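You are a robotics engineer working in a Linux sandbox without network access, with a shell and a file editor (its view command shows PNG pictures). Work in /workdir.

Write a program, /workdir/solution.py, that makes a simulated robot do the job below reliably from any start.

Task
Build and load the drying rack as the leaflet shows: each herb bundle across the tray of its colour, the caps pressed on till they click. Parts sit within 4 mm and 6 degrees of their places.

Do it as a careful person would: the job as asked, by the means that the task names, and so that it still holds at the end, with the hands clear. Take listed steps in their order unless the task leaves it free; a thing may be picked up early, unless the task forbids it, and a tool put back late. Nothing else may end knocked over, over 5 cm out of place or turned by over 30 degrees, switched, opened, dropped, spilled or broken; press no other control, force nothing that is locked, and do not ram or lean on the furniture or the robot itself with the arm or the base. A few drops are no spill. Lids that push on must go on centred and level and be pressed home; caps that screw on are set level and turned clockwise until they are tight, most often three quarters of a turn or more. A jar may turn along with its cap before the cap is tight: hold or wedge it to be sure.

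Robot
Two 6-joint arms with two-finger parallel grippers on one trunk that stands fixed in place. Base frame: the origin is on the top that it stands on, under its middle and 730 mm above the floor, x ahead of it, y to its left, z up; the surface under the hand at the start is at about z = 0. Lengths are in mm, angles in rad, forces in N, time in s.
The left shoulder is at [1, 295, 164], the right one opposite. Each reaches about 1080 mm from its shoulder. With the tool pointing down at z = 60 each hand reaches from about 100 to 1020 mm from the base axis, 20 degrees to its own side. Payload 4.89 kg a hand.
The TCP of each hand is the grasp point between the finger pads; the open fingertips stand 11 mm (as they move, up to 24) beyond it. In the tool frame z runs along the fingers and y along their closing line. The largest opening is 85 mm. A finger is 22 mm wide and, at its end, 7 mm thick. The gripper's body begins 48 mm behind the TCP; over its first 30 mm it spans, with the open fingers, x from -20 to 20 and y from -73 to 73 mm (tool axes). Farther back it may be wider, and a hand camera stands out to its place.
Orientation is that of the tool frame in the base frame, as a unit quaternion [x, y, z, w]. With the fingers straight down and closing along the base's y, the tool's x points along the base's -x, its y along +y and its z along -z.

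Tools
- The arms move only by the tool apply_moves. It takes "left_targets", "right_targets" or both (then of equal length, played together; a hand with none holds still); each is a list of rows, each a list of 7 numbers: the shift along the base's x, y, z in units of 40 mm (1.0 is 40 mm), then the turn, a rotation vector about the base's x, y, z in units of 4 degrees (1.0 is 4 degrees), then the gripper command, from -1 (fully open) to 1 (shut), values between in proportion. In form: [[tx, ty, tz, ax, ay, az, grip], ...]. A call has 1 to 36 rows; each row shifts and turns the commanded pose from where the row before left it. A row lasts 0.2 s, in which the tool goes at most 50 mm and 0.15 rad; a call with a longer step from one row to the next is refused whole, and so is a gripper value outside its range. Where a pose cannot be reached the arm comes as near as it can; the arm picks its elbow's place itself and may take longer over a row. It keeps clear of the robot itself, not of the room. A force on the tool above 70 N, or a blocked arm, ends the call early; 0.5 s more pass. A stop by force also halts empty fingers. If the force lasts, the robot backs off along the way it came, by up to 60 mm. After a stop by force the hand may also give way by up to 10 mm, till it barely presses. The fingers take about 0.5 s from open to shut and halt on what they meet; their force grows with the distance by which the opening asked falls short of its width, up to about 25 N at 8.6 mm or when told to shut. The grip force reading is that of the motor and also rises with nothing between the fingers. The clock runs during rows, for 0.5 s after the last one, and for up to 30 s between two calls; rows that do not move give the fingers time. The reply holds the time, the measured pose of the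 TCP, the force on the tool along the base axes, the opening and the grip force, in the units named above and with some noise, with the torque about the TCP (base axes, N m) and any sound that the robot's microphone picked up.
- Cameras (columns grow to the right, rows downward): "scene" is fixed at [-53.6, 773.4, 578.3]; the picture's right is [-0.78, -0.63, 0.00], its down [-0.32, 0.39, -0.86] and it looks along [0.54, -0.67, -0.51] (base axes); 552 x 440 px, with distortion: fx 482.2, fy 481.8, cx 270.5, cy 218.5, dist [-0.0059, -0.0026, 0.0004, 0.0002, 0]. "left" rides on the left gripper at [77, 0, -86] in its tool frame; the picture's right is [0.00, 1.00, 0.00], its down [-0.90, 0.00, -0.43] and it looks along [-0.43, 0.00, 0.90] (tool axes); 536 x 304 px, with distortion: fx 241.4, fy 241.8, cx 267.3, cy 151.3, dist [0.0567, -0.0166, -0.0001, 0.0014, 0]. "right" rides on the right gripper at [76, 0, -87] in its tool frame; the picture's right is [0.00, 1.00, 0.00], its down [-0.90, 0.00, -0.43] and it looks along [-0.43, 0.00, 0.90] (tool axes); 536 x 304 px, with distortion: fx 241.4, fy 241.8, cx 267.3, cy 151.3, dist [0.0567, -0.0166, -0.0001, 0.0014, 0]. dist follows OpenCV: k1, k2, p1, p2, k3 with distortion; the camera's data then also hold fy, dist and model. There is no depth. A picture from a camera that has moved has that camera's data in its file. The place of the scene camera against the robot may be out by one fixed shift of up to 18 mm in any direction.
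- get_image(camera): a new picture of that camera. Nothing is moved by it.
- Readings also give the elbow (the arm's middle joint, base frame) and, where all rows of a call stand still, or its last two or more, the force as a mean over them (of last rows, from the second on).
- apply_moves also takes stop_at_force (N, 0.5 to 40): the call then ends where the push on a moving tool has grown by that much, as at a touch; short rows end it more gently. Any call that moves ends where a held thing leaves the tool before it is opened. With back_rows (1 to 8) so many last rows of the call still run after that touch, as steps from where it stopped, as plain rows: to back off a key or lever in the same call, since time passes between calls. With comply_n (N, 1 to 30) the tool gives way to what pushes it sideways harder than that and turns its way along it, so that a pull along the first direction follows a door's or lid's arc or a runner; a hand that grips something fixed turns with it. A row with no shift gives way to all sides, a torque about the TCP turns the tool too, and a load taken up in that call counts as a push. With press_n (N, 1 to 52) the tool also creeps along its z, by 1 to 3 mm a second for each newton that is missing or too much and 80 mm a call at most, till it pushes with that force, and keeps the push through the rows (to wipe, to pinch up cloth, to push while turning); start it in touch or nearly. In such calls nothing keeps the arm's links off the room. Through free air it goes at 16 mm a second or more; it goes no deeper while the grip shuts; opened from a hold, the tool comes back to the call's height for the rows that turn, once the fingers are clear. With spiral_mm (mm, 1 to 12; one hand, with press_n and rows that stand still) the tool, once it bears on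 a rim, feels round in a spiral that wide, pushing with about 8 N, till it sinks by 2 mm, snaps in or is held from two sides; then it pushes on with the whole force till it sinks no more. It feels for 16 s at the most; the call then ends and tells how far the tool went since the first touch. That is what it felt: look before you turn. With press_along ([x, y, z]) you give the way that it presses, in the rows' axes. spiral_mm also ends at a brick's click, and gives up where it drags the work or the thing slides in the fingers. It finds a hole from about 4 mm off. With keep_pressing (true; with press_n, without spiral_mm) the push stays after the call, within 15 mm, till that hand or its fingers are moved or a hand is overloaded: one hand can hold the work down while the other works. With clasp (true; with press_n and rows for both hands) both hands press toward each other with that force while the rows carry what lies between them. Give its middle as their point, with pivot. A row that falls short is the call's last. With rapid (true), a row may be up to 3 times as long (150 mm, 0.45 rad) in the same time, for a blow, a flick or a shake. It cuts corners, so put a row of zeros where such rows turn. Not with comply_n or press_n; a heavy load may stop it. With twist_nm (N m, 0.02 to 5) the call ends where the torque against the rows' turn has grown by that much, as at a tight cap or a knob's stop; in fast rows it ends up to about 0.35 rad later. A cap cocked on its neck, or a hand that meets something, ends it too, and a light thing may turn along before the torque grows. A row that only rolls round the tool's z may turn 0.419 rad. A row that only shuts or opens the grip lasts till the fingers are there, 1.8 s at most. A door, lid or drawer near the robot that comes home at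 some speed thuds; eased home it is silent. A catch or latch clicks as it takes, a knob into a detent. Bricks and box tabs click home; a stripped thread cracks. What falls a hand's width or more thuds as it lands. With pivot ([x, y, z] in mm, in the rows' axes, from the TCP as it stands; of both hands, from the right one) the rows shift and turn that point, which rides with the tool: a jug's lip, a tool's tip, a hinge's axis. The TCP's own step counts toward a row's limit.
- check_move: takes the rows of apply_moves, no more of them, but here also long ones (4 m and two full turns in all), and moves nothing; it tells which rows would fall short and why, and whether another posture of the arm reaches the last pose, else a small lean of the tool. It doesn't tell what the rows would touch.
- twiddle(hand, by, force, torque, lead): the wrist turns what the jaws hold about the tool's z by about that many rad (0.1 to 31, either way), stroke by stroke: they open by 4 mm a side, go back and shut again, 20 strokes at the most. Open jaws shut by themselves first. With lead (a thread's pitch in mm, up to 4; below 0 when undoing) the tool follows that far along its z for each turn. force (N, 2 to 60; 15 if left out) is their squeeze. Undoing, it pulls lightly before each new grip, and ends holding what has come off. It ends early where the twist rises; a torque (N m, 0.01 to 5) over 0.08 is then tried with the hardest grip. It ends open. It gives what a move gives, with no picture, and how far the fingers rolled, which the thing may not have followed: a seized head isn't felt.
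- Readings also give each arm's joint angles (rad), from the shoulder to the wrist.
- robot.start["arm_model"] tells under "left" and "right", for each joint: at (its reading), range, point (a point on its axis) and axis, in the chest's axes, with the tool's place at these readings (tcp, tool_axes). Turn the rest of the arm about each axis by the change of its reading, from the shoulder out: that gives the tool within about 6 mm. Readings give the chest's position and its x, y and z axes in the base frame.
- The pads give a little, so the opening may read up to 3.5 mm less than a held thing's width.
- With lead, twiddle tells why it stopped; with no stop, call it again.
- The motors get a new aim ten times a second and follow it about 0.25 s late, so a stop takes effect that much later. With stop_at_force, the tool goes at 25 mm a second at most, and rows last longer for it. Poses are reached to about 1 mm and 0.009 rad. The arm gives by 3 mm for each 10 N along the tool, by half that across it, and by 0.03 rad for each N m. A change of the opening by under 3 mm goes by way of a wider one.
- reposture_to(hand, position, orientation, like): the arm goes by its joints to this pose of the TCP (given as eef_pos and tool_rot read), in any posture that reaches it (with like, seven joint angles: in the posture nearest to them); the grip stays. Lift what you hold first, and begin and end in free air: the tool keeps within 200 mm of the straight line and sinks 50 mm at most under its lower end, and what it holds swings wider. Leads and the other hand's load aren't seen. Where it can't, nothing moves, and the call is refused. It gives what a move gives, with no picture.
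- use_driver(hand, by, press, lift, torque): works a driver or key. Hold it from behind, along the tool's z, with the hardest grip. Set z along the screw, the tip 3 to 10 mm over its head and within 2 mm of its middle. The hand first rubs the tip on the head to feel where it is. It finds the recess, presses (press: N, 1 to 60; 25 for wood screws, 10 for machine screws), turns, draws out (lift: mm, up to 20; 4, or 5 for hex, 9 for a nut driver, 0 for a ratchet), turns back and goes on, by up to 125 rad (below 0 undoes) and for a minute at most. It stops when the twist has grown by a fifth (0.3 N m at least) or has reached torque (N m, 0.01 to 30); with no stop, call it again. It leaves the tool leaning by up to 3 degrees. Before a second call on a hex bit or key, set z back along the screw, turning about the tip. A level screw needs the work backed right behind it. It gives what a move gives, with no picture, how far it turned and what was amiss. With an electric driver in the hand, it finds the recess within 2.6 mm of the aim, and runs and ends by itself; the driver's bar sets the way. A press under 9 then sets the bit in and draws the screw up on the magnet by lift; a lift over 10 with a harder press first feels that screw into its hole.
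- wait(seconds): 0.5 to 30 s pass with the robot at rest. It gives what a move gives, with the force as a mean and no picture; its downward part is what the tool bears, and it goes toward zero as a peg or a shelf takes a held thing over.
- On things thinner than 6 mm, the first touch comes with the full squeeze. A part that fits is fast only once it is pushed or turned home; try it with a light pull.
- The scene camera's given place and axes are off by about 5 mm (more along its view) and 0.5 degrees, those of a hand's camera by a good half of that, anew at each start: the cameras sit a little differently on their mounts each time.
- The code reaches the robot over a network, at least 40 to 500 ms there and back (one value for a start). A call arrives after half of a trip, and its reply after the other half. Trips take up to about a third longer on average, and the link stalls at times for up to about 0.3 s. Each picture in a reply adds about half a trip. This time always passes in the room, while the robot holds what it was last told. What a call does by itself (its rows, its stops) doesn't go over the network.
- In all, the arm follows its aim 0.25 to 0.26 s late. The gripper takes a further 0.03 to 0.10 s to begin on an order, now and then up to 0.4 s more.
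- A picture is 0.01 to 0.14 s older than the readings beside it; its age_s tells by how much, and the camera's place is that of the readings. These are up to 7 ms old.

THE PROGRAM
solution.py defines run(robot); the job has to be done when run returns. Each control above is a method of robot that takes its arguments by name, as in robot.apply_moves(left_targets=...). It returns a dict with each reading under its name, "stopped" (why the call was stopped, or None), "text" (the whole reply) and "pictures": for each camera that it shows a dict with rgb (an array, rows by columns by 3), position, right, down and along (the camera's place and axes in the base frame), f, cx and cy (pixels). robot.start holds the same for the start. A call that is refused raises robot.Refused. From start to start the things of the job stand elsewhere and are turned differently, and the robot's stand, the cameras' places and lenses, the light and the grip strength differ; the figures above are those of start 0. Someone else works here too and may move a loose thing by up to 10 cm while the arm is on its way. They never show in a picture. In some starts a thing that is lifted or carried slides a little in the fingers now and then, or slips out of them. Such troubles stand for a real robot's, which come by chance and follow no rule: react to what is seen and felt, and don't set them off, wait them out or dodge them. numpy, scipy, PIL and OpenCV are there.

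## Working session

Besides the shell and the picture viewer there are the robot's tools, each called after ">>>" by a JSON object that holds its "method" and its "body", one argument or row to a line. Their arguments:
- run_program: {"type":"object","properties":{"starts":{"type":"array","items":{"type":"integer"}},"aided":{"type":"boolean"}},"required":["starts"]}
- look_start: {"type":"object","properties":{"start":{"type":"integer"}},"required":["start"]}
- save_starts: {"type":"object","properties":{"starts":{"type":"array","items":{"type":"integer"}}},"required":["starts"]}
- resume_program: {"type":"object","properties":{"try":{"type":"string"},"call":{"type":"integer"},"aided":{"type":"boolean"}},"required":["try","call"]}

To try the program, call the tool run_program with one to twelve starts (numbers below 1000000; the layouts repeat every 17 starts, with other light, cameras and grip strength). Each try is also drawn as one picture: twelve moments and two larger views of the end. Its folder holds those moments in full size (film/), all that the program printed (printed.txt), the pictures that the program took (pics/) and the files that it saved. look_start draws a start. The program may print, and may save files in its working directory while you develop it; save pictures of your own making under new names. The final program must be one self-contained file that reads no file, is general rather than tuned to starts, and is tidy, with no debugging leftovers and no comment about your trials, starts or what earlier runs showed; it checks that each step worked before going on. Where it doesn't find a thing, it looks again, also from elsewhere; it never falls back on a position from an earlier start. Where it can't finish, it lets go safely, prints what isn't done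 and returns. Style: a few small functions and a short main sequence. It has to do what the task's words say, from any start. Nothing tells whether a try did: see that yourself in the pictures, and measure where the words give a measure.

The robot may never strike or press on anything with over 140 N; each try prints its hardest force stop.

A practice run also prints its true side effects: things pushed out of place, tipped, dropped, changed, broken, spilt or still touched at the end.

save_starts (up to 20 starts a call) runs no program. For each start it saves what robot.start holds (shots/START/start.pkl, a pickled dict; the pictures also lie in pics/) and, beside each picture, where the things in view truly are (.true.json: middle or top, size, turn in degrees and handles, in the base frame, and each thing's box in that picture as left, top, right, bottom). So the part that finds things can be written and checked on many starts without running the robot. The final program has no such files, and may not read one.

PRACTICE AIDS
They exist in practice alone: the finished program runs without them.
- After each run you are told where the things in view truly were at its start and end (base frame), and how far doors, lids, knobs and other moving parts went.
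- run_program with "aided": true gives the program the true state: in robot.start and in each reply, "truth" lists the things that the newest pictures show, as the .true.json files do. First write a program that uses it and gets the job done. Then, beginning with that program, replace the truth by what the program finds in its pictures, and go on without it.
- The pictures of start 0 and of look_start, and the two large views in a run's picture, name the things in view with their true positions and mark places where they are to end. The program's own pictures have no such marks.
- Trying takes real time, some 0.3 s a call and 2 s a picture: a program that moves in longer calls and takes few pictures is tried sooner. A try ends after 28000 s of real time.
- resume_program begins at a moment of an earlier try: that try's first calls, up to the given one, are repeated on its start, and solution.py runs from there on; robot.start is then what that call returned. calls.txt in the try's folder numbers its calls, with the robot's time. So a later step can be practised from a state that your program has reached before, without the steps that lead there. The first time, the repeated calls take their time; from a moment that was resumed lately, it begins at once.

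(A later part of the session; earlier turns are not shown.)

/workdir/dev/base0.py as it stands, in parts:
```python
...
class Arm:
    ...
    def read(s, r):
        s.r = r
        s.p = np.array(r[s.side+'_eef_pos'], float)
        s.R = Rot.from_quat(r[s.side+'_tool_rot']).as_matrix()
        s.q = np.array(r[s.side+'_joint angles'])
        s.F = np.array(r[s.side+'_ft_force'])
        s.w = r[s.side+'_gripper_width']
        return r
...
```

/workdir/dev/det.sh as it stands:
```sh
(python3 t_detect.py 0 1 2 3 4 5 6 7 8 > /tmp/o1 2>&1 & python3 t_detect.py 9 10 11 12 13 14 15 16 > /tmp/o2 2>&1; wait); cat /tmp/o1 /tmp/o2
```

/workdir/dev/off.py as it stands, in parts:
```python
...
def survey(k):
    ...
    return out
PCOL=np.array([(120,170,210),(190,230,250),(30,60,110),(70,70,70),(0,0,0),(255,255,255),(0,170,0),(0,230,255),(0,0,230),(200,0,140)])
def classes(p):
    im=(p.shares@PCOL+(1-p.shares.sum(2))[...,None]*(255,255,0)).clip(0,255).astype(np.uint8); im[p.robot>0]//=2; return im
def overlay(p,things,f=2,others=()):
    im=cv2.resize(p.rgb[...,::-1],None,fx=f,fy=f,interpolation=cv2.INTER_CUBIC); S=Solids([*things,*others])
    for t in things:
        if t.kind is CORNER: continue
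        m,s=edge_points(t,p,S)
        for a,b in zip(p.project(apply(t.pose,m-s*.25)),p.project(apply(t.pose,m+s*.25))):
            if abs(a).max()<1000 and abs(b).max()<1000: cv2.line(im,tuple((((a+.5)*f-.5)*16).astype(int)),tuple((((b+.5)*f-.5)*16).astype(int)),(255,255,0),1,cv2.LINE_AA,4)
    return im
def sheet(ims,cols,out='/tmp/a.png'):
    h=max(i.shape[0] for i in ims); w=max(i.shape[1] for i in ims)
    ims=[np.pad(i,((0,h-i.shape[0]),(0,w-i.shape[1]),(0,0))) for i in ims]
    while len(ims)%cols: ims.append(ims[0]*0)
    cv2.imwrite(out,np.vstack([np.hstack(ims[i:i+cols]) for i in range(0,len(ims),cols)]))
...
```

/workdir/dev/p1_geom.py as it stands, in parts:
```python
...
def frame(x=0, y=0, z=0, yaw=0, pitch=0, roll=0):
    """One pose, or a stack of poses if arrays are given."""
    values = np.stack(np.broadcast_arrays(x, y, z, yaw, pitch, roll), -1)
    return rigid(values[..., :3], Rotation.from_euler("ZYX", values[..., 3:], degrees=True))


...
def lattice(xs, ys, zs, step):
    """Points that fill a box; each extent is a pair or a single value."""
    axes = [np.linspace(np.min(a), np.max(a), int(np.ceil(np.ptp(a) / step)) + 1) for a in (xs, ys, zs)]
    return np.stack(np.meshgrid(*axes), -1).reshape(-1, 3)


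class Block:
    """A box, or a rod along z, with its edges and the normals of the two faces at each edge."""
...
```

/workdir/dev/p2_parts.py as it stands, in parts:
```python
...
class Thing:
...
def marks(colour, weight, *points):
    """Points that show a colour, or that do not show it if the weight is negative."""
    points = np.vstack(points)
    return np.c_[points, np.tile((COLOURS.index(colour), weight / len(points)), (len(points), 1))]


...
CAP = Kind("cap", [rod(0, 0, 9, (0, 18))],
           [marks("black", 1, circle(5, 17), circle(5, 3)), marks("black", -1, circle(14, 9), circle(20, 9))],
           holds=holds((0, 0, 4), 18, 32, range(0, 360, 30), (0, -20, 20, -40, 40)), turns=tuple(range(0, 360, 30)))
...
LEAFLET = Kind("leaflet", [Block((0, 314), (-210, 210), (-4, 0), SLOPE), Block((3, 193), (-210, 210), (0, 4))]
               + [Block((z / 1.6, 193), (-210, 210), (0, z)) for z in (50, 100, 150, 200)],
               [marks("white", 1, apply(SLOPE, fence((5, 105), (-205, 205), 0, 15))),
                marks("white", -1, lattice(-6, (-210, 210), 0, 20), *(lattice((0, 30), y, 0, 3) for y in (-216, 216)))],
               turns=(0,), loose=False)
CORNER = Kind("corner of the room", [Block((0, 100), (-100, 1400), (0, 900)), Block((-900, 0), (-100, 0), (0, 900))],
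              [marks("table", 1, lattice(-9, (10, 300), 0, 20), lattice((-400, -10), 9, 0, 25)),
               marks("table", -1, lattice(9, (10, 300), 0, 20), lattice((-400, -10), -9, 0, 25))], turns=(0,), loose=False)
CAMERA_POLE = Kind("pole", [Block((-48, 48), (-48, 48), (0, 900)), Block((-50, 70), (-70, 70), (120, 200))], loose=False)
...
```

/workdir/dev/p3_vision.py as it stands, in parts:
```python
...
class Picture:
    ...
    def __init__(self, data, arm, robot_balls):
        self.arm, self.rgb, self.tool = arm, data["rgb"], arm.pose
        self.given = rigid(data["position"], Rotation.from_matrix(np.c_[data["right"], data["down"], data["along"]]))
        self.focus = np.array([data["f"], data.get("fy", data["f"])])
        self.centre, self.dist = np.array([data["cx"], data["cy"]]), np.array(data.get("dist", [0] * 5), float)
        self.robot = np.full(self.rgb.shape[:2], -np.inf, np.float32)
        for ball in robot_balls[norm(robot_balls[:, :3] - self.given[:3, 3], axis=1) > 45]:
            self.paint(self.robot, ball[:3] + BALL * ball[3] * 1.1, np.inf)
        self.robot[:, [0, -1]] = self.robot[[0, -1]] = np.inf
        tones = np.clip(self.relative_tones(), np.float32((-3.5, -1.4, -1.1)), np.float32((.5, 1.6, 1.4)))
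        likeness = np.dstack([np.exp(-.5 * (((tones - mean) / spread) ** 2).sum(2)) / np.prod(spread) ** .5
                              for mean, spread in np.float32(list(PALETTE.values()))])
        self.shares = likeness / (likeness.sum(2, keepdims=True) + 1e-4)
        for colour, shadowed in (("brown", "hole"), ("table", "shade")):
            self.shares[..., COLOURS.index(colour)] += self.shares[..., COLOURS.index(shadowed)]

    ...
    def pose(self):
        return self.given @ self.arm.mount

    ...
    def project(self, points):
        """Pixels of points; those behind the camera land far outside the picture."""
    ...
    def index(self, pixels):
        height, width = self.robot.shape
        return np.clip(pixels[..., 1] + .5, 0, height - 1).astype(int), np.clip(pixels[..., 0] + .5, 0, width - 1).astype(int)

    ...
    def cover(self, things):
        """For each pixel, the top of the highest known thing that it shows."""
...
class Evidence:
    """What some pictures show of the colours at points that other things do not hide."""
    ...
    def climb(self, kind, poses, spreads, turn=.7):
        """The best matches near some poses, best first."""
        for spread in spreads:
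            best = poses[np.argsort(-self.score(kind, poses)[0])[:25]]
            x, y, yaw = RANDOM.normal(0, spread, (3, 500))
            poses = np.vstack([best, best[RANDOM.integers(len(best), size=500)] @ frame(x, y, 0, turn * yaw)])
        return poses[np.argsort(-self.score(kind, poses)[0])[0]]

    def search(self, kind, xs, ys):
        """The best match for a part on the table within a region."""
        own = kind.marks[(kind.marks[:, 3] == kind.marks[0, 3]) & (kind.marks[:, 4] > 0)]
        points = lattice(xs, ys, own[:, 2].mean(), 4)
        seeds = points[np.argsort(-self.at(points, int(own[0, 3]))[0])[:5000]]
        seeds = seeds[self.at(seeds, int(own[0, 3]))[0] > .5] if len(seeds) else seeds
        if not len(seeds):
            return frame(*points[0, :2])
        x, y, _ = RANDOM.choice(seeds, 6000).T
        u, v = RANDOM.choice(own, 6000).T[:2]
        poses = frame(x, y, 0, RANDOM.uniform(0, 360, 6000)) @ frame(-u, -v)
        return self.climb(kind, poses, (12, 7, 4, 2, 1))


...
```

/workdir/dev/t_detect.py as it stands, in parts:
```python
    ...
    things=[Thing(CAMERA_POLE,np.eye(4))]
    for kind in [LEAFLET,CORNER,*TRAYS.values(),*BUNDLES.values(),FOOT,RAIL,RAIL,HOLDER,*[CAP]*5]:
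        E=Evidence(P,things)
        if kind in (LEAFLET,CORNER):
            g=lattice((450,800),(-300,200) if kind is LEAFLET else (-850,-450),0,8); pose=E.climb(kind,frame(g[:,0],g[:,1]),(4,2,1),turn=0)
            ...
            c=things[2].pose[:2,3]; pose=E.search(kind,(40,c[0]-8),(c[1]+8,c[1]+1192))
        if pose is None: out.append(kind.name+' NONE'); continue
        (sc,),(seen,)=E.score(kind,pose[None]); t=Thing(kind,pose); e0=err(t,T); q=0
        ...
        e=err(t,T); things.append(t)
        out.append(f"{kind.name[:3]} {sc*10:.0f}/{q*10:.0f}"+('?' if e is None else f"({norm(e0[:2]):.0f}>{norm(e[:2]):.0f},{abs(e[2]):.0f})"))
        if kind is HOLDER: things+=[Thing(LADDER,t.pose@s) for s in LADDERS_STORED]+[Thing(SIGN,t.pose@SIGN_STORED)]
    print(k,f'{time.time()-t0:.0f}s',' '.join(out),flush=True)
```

```bash
cd /workdir/dev && python3 - <<'E'
s=open('p2_parts.py').read()
s=s.replace('''marks("table", -1, lattice(9, (10, 300), 0, 20), lattice((-400, -10), -9, 0, 25))]''','''marks("table", -1, lattice(9, (10, 300), 0, 20), lattice((-400, -10), -9, 0, 25))]''')
s=s.replace('''Block((0, 100), (-100, 1400), (0, 900)), Block((-900, 0), (-100, 0), (0, 900))''','''Block((0, 100), (-100, 1400), (0, 900)), Block((-900, 0), (-100, 0), (0, 900))''')
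s=s.replace('''[marks("table", 1, lattice(-9, (10, 300), 0, 20), lattice((-400, -10), 9, 0, 25)),
               marks("table", -1, lattice(9, (10, 300), 0, 20), lattice((-400, -10), -9, 0, 25))]''','''[marks("white", 1, lattice(6, (10, 300), 0, 20), lattice((-400, -10), -6, 0, 25)),
               marks("white", -1, lattice(-6, (10, 300), 0, 20), lattice((-400, -10), 6, 0, 25))]''')
open('p2_parts.py','w').write(s)
E
cat > /tmp/a.py <<'E'
exec(open('/workdir/dev/off.py').read())
ims=[]
for k in (2,6,9,11):
    P=survey(k); E=Evidence(P,[]); g=lattice((450,800),(-400,300),0,8); pose=E.climb(LEAFLET,frame(g[:,0],g[:,1]),(4,2,1),turn=0); print(pose[:2,3])
    ims+=[overlay(P[i],[Thing(LEAFLET,pose)],1) for i in (0,2,3,6,7,4)]
sheet(ims,3)
E
python3 /tmp/a.py
```

```text
[523.15270357  85.79614586]
[539.50826895 -13.72281792]
[711.16033101 164.55855089]
[520.2669162  -32.82818493]
```

View /tmp/a.png

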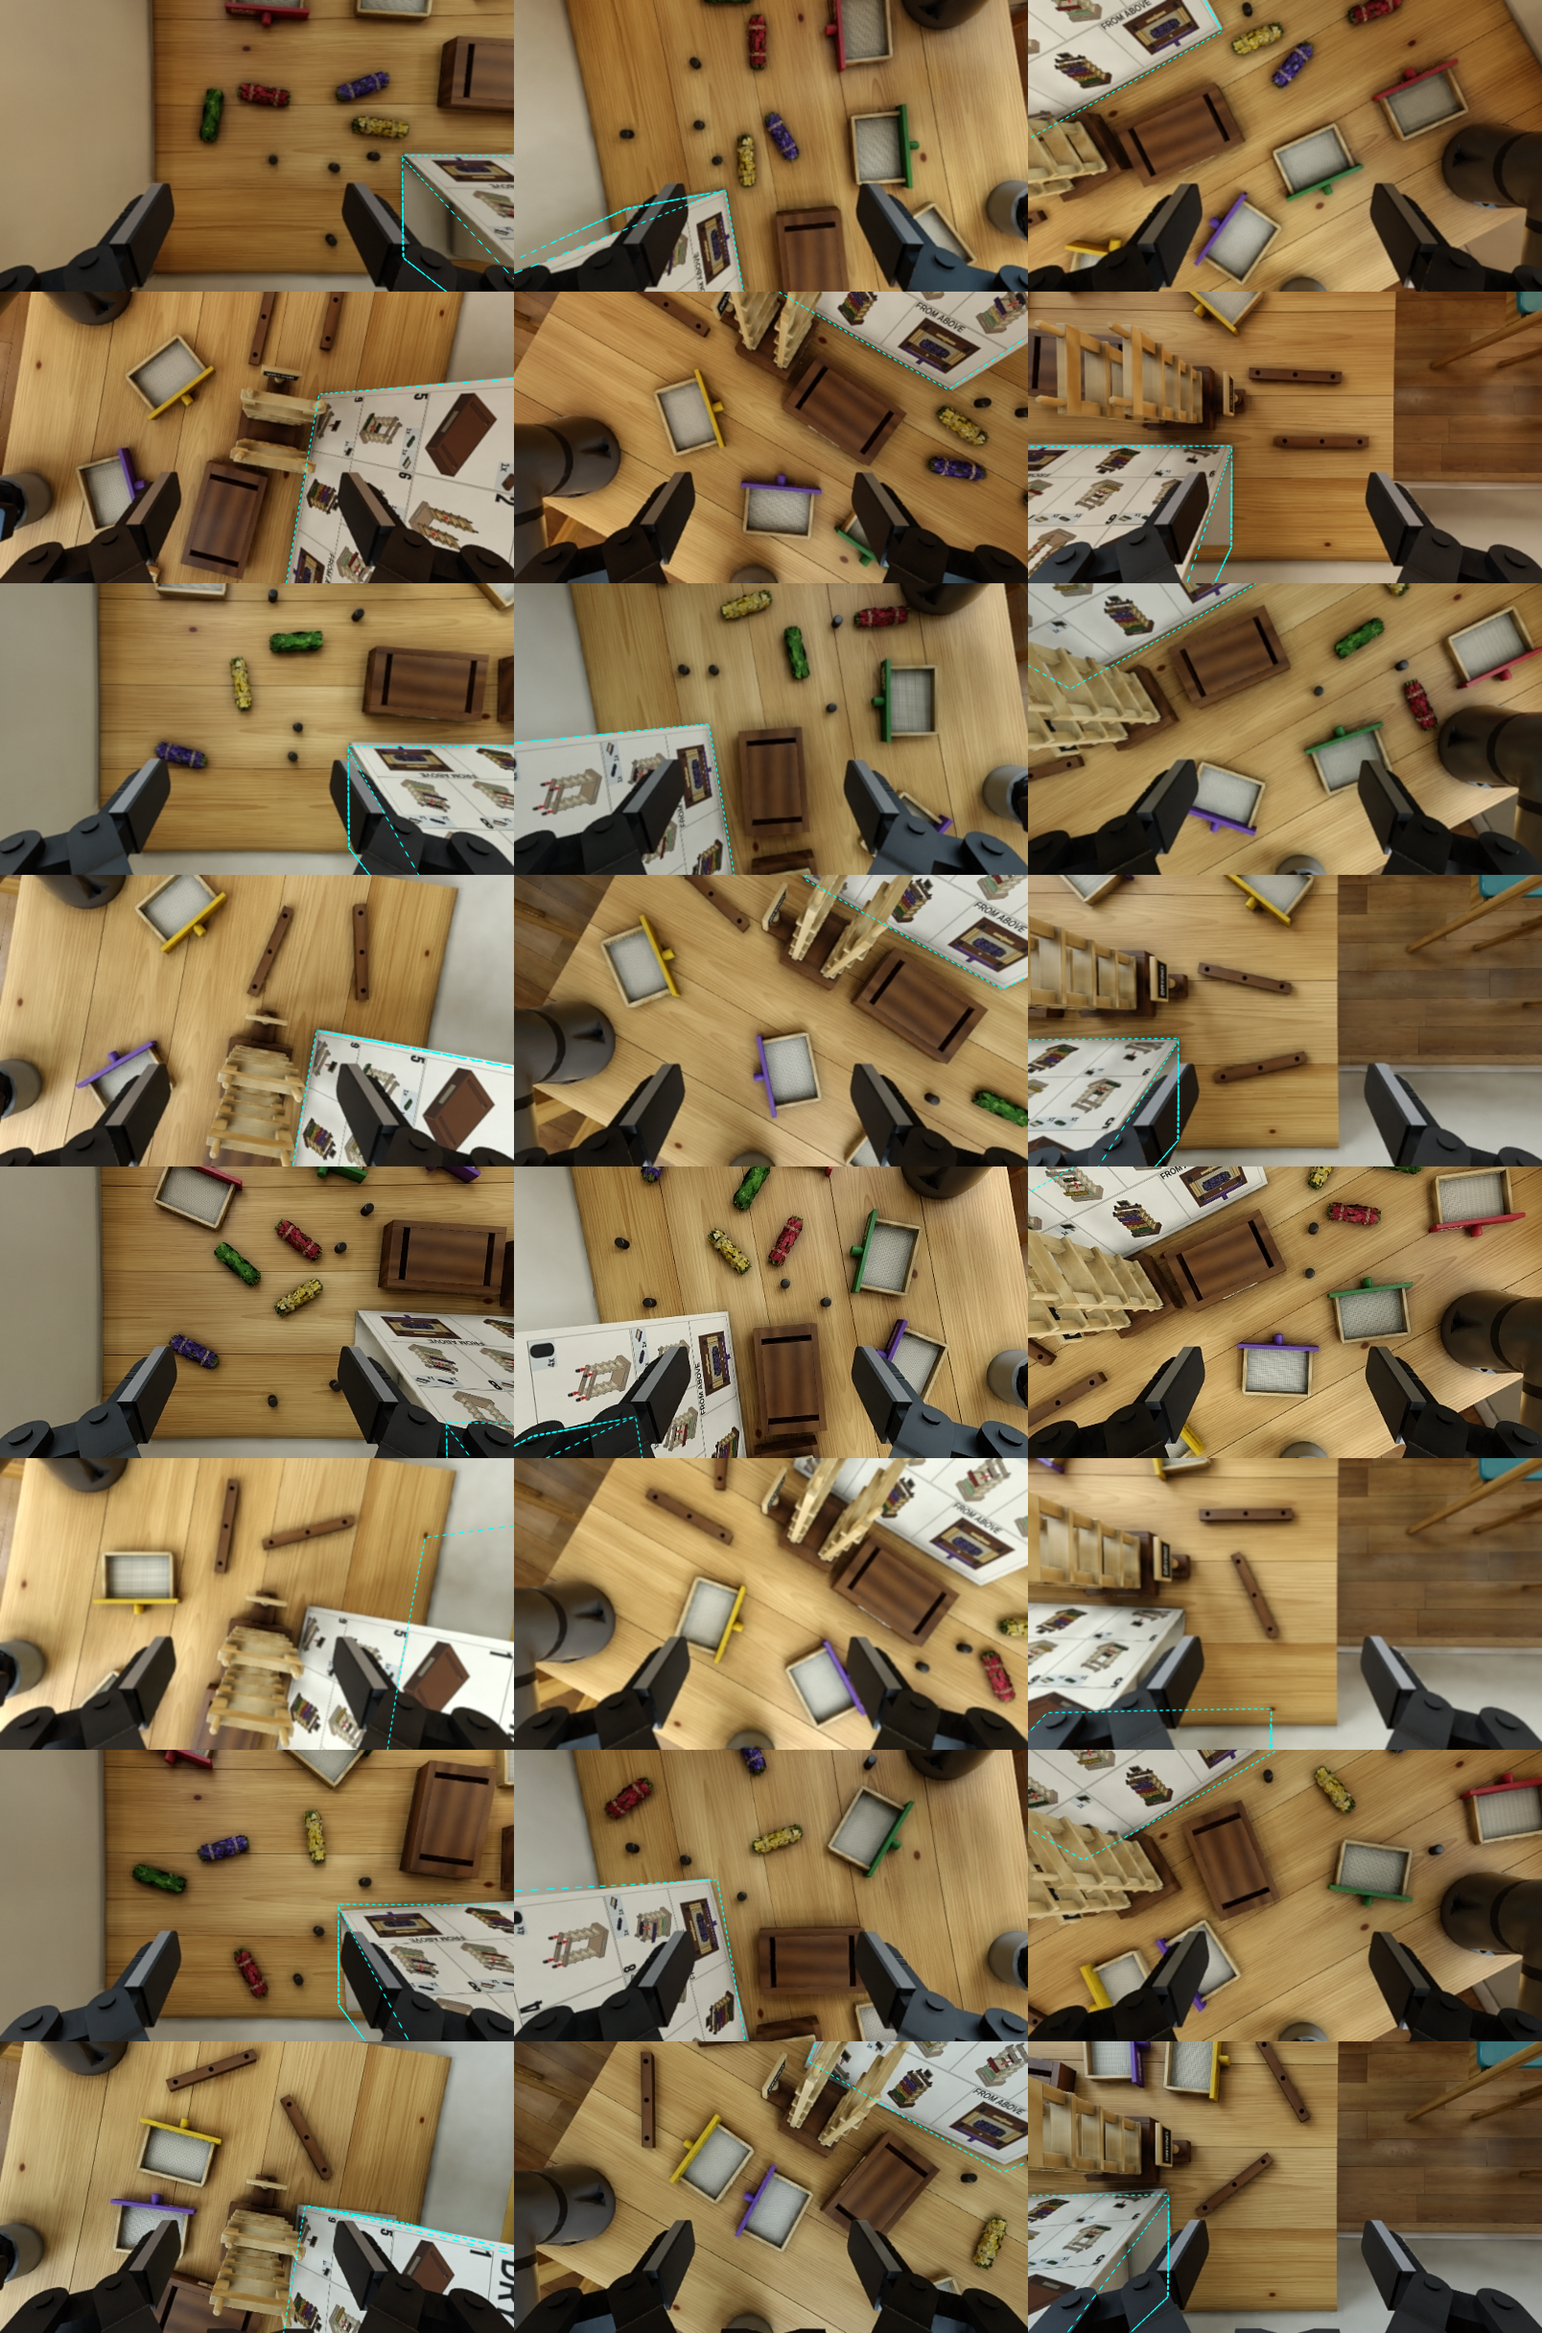

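```bash
cd /workdir/dev && python3 - <<'E'
s=open('p2_parts.py').read()
s=s.replace('''[marks("white", 1, lattice(6, (10, 300), 0, 20), lattice((-400, -10), -6, 0, 25)),
               marks("white", -1, lattice(-6,''','''[marks("pale", 1, lattice(6, (10, 300), 0, 20), lattice((-400, -10), -6, 0, 25)),
               marks("pale", -1, lattice(-6,''')
open('p2_parts.py','w').write(s)
s=open('p3_vision.py').read()
s=s.replace('''for colour, shadowed in (("brown", "hole"), ("table", "shade")):''','''for colour, included in (("brown", "hole"), ("pale", "white")):''').replace("COLOURS.index(shadowed)","COLOURS.index(included)")
s=s.replace("def search(self, kind, xs, ys):","def search(self, kind, xs, ys, swing=180):").replace("RANDOM.uniform(0, 360, 6000)","RANDOM.uniform(-swing, swing, 6000)")
s=s.replace("        return self.climb(kind, poses, (12, 7, 4, 2, 1))","        return self.climb(kind, poses, (12, 7, 4, 2, 1), turn=min(.7, 70 / np.ptp(kind.marks[:, :2])))")
open('p3_vision.py','w').write(s)
s=open('t_detect.py').read()
i=s.index("        if kind in (LEAFLET,CORNER):"); j=s.index("        if pose is None")
s=s[:i]+'''        if kind is CORNER: g=lattice((650,850),(-850,-450),0,6); pose=E.climb(kind,frame(g[:,0],g[:,1]),(4,2,1),turn=.1)
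        elif kind is LEAFLET: c=things[1].pose[:2,3]; g=lattice((c[0]-330,c[0]-150),(c[1]+250,c[1]+950),0,8); pose=E.climb(kind,frame(g[:,0],g[:,1],0,RANDOM.uniform(-10,10,len(g))),(12,7,4,2,1),turn=.3)
        else: pose=E.search(kind,(40,c[0]-8),(c[1]+8,c[1]+1192))
'''+s[j:]
s=s.replace("[LEAFLET,CORNER,","[CORNER,LEAFLET,")
s=s.replace("    print(k,f'{time","""    pickle.dump([(t.kind.name,t.pose) for t in things],open(f'/tmp/det{k}.pkl','wb'))
    crops=[]
    for t in things[-5:]:
        p=min(P,key=lambda p:norm(p.pose[:2,3]-t.pose[:2,3])+1e3*(p.cover(things[:-5])[p.index(p.project(t.pose[:3,3]+(0,0,9)))]>0)); u=p.project(t.pose[:3,3]+(0,0,9))
        crops+=[cv2.resize(cv2.getRectSubPix(np.ascontiguousarray(im),(36,36),tuple(map(float,u))),None,fx=3,fy=3) for im in(p.rgb[...,::-1],classes(p))]
    cv2.imwrite(f'/tmp/caps{k}.png',np.hstack(crops))
    print(k,f'{time""")
s=s.replace('''        out.append(f"{kind.name[:3]}''','''        if kind in (CAP,LEAFLET,CORNER) or norm(e)>5 or sc<.6: out.append(f"{kind.name[:3]}''')
open('t_detect.py','w').write(s)
s=open('off.py').read()
s=s.replace("PCOL=np.array([(120,170,210),(190,230,250),(30,60,110),(70,70,70),(0,0,0),(255,255,255),","PCOL=np.array([(120,170,210),(80,120,150),(190,230,250),(65,25,5),(30,60,110),(-30,-60,-110),(90,90,90),").replace("+(1-p.shares.sum(2))[...,None]*(255,255,0)","")
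open('off.py','w').write(s)
E
sh det.sh; python3 -c "
import cv2,numpy as np
cv2.imwrite('/tmp/a.png',np.vstack([cv2.imread(f'/tmp/caps{k}.png') for k in range(17)]))"
```

```text
0 14s cor 10/0(5>5,0) lea 9/0(1>1,0) cap 8/4? cap 6/4(1>1,0) cap 6/4(1>1,0) cap 6/4? cap 5/4?
1 13s cor 10/0(2>2,0) lea 9/0(1>1,0) cap 7/4? cap 7/4(1>2,0) cap 7/5(1>2,0) cap 6/4? cap 5/3?
2 11s cor 10/0(6>6,0) lea 9/0(80>80,0) cap 8/5(2>1,0) cap 7/4(1>1,0) cap 7/5? cap 6/5(3>1,0) cap 6/3?
3 11s cor 10/0(3>3,0) lea 8/0(2>2,0) cap 8/4(3>2,0) cap 8/4(3>2,0) cap 7/4(2>1,0) cap 8/4(247>246,0) cap 6/4(2>2,0)
4 9s cor 10/0(3>3,1) lea 7/0(1>1,0) cap 9/5(1>0,0) cap 9/5(1>1,0) cap 8/5(1>0,0) cap 7/5(0>0,0) cap 6/4(329>329,0)
5 9s cor 10/0(3>3,0) lea 8/0(0>0,0) cap 8/5(2>1,0) cap 8/6? cap 8/5(2>2,0) cap 7/4(1>1,0) cap 6/2?
6 10s cor 10/0(6>6,0) lea 8/0(88>88,1) cap 8/5? cap 7/5? cap 7/4(1>0,0) cap 6/4? cap 5/5(2>0,0)
7 10s cor 10/0(4>4,1) lea 8/0(25>25,1) cap 8/6(1>1,0) cap 7/5(2>2,0) cap 8/4(483>485,0) cap 7/5(1>1,0) cap 7/5(2>1,0)
8 9s cor 10/0(3>3,0) lea 9/0(4>4,0) cap 8/4? cap 8/4(3>2,0) cap 8/4? cap 7/4(2>1,0) cap 9/4?
9 14s cor 10/0(3>3,0) lea 7/0(95>95,3) cap 8/6(1>1,0) cap 7/5(1>1,0) cap 7/5? cap 7/5(1>2,0) cap 7/5?
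10 13s cor 10/0(7>7,0) lea 9/0(5>5,0) ros 8/0(4>4,3) cap 7/5? cap 7/5? cap 5/5(3>1,0) cap 5/4(2>2,0) cap 6/2?
11 12s cor 10/0(4>4,1) lea 8/0(61>61,4) ros 8/0(5>5,0) cap 8/5? cap 8/5(2>1,0) cap 6/5(2>1,0) cap 6/4? cap 5/5?
12 11s cor 10/0(5>5,0) lea 8/0(30>30,0) cap 8/5(1>1,0) cap 8/5? cap 7/5(1>1,0) cap 6/5(1>1,0) cap 6/4?
13 9s cor 10/0(4>4,0) lea 8/0(1>1,0) ros 7/0(6>6,0) cap 8/5(0>0,0) cap 7/6? cap 7/4(0>1,0) cap 7/5? cap 6/3?
14 9s cor 10/0(1>1,0) lea 9/0(3>3,0) pur 8/7(4>8,0) cap 9/6(0>1,0) cap 8/5(1>1,0) cap 8/4(1>1,0) cap 8/4(1>2,0) cap 6/3(261>260,0)
15 9s cor 10/0(4>4,0) lea 8/0(31>31,3) cap 8/4? cap 8/5(2>1,0) cap 8/5? cap 7/5(2>1,0) cap 5/2?
16 10s cor 10/0(3>3,0) lea 8/0(26>26,2) cap 9/4? cap 8/4? cap 8/5(1>1,0) cap 6/5(1>1,0) cap 7/1?
```

View /tmp/a.png

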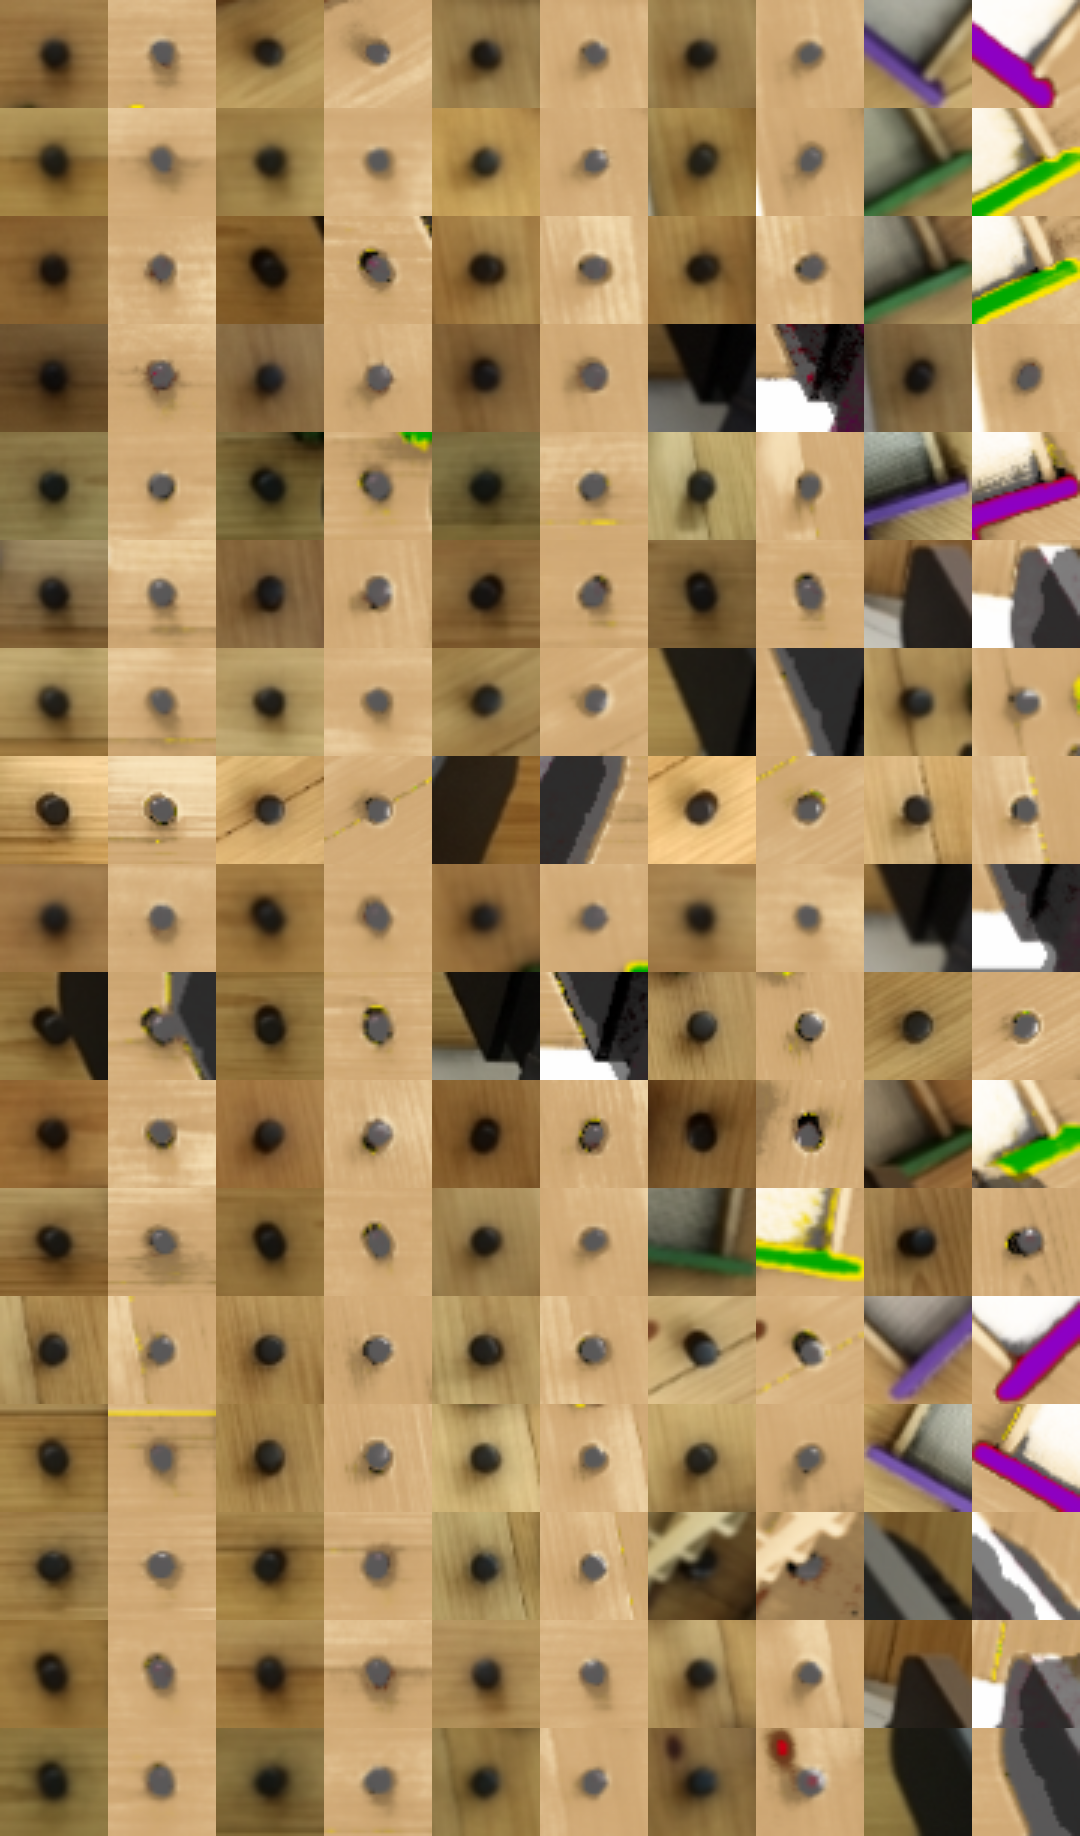

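```bash
cd /workdir; ls -la . dev; cat dev/p1_geom.py
```

```text
.:
total 32
drwxr-xr-x  7 agent agent 4096 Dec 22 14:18 .
drwxr-xr-x 22 root  root  4096 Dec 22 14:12 ..
drwxr-xr-x  2 agent agent 4096 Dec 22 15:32 dev
drwxr-xr-x  2 agent agent 4096 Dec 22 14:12 pics
drwxr-xr-x 24 agent agent 4096 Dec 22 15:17 runs
drwxr-xr-x 19 agent agent 4096 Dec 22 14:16 shots
-rw-r--r--  1 agent agent 3556 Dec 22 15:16 solution.py
drwxr-xr-x  3 agent agent 4096 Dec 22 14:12 start0

dev:
total 68
drwxr-xr-x 2 agent agent  4096 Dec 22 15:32 .
drwxr-xr-x 7 agent agent  4096 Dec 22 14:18 ..
-rw-r--r-- 1 agent agent  2801 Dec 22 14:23 base0.py
-rw-r--r-- 1 agent agent   142 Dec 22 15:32 det.sh
-rw-r--r-- 1 agent agent  1785 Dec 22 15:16 lay.py
-rw-r--r-- 1 agent agent  3326 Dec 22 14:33 meas.py
-rw-r--r-- 1 agent agent  2580 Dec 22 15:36 off.py
-rw-r--r-- 1 agent agent  4267 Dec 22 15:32 p1_geom.py
-rw-r--r-- 1 agent agent  8509 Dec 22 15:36 p2_parts.py
-rw-r--r-- 1 agent agent 12224 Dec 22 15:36 p3_vision.py
-rw-r--r-- 1 agent agent  2703 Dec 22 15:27 p4_body.py
-rw-r--r-- 1 agent agent  2059 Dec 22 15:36 t_detect.py
"""Builds and loads the herb drying rack with two arms, guided by the hand cameras.

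Lengths are in mm, angles in degrees unless noted; a pose is a 4 x 4 matrix.
"""
from dataclasses import dataclass, field
from functools import cache
from itertools import combinations, product

import cv2
import numpy as np
from numpy.linalg import inv, norm
from scipy.optimize import least_squares
from scipy.spatial.transform import Rotation

RANDOM = np.random.default_rng(0)


class Failed(Exception):
    """A step did not work out."""


# ---------------------------------------------------------------- geometry

def frame(x=0, y=0, z=0, yaw=0, pitch=0, roll=0):
    """One pose, or a stack of poses if arrays are given."""
    values = np.stack(np.broadcast_arrays(x, y, z, yaw, pitch, roll), -1)
    return rigid(values[..., :3], Rotation.from_euler("ZYX", values[..., 3:], degrees=True))


def rigid(position, rotation):
    pose = np.zeros(np.shape(position)[:-1] + (4, 4))
    pose[..., :3, :3], pose[..., :3, 3], pose[..., 3, 3] = rotation.as_matrix(), position, 1
    return pose


def apply(pose, points):
    return np.asarray(points) @ np.swapaxes(pose[..., :3, :3], -1, -2) + pose[..., None, :3, 3]


def raised(pose, height):
    return frame(z=height) @ pose


def heading(pose):
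    return np.degrees(np.arctan2(pose[1, 0], pose[0, 0]))


def difference(start, end):
    """The shift and the rotation vector that lead from one pose to another."""
    turn = Rotation.from_matrix(end[:3, :3] @ start[:3, :3].T)
    return end[:3, 3] - start[:3, 3], turn.as_rotvec(degrees=True)


def apart(start, end):
    return tuple(norm(part) for part in difference(start, end))


def unit(vector):
    return vector / norm(vector, axis=-1, keepdims=True)


def lattice(xs, ys, zs, step):
    """Points that fill a box; each extent is a pair or a single value."""
    axes = [np.linspace(np.min(a), np.max(a), int(np.ceil(np.ptp(a) / step)) + 1) for a in (xs, ys, zs)]
    return np.stack(np.meshgrid(*axes), -1).reshape(-1, 3)


class Block:
    """A box, or a rod along z, with its edges and the normals of the two faces at each edge."""

    def __init__(self, xs, ys, zs, pose=np.eye(4), rod=False):
        extent = np.array([xs, ys, zs], float)
        self.pose, half = pose @ frame(*extent.mean(1)), np.ptp(extent, axis=1) / 2
        self.half = half * ((.7, .7, 1) if rod else 1)
        self.points = apply(self.pose, lattice(*np.c_[-half, half], step=60))
        angles = np.radians(np.arange(0, 360, 22.5) if rod else np.arange(45, 360, 90))
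        ring = np.c_[np.cos(angles), np.sin(angles), 0 * angles] * half * (1 if rod else np.sqrt(2))
        after, up = np.roll(ring, -1, 0), 0 * ring + (0, 0, 1)
        out, top = unit(ring + after), up * half
        ends = np.hstack([(ring + top, after + top), (ring - top, after - top), (after - top, after + top)])
        faces = np.hstack([(out, up), (out, -up), (out, np.roll(out, -1, 0))])
        self.edges = np.vstack([apply(self.pose, ends), faces @ self.pose[:3, :3].T]).swapaxes(0, 1)


def rod(x, y, radius, zs, pose=np.eye(4)):
    return Block((x - radius, x + radius), (y - radius, y + radius), zs, pose, rod=True)


def mouth(hole):
    """The rim of a hole, as edges that count from every side."""
    rim = hole.edges[:len(hole.edges) // 3].copy()
    rim[:, 2] = -rim[:, 3]
    return rim


class Solids:
    """The blocks of several things, for distances and lines of sight."""

    def __init__(self, things):
        blocks = [(thing.pose @ block.pose, block.half) for thing in things for block in thing.kind.blocks]
        self.inverse = inv([pose for pose, _ in blocks])
        self.half = np.array([half for _, half in blocks])[:, None]

    def distance(self, points):
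        out = abs(apply(self.inverse, points)) - self.half
        return (norm(np.maximum(out, 0), axis=2) + np.minimum(out.max(2), 0)).min(0)

    def hide(self, eye, points):
        start = apply(self.inverse, [eye])
        way = apply(self.inverse, points) - start + 1e-9
        near, far = (.3 - self.half - start) / way, (self.half - .3 - start) / way
        enter, leave = np.minimum(near, far).max(2), np.maximum(near, far).min(2)
        return ((enter < leave) & (enter > 0) & (enter < 1)).any(0)
```

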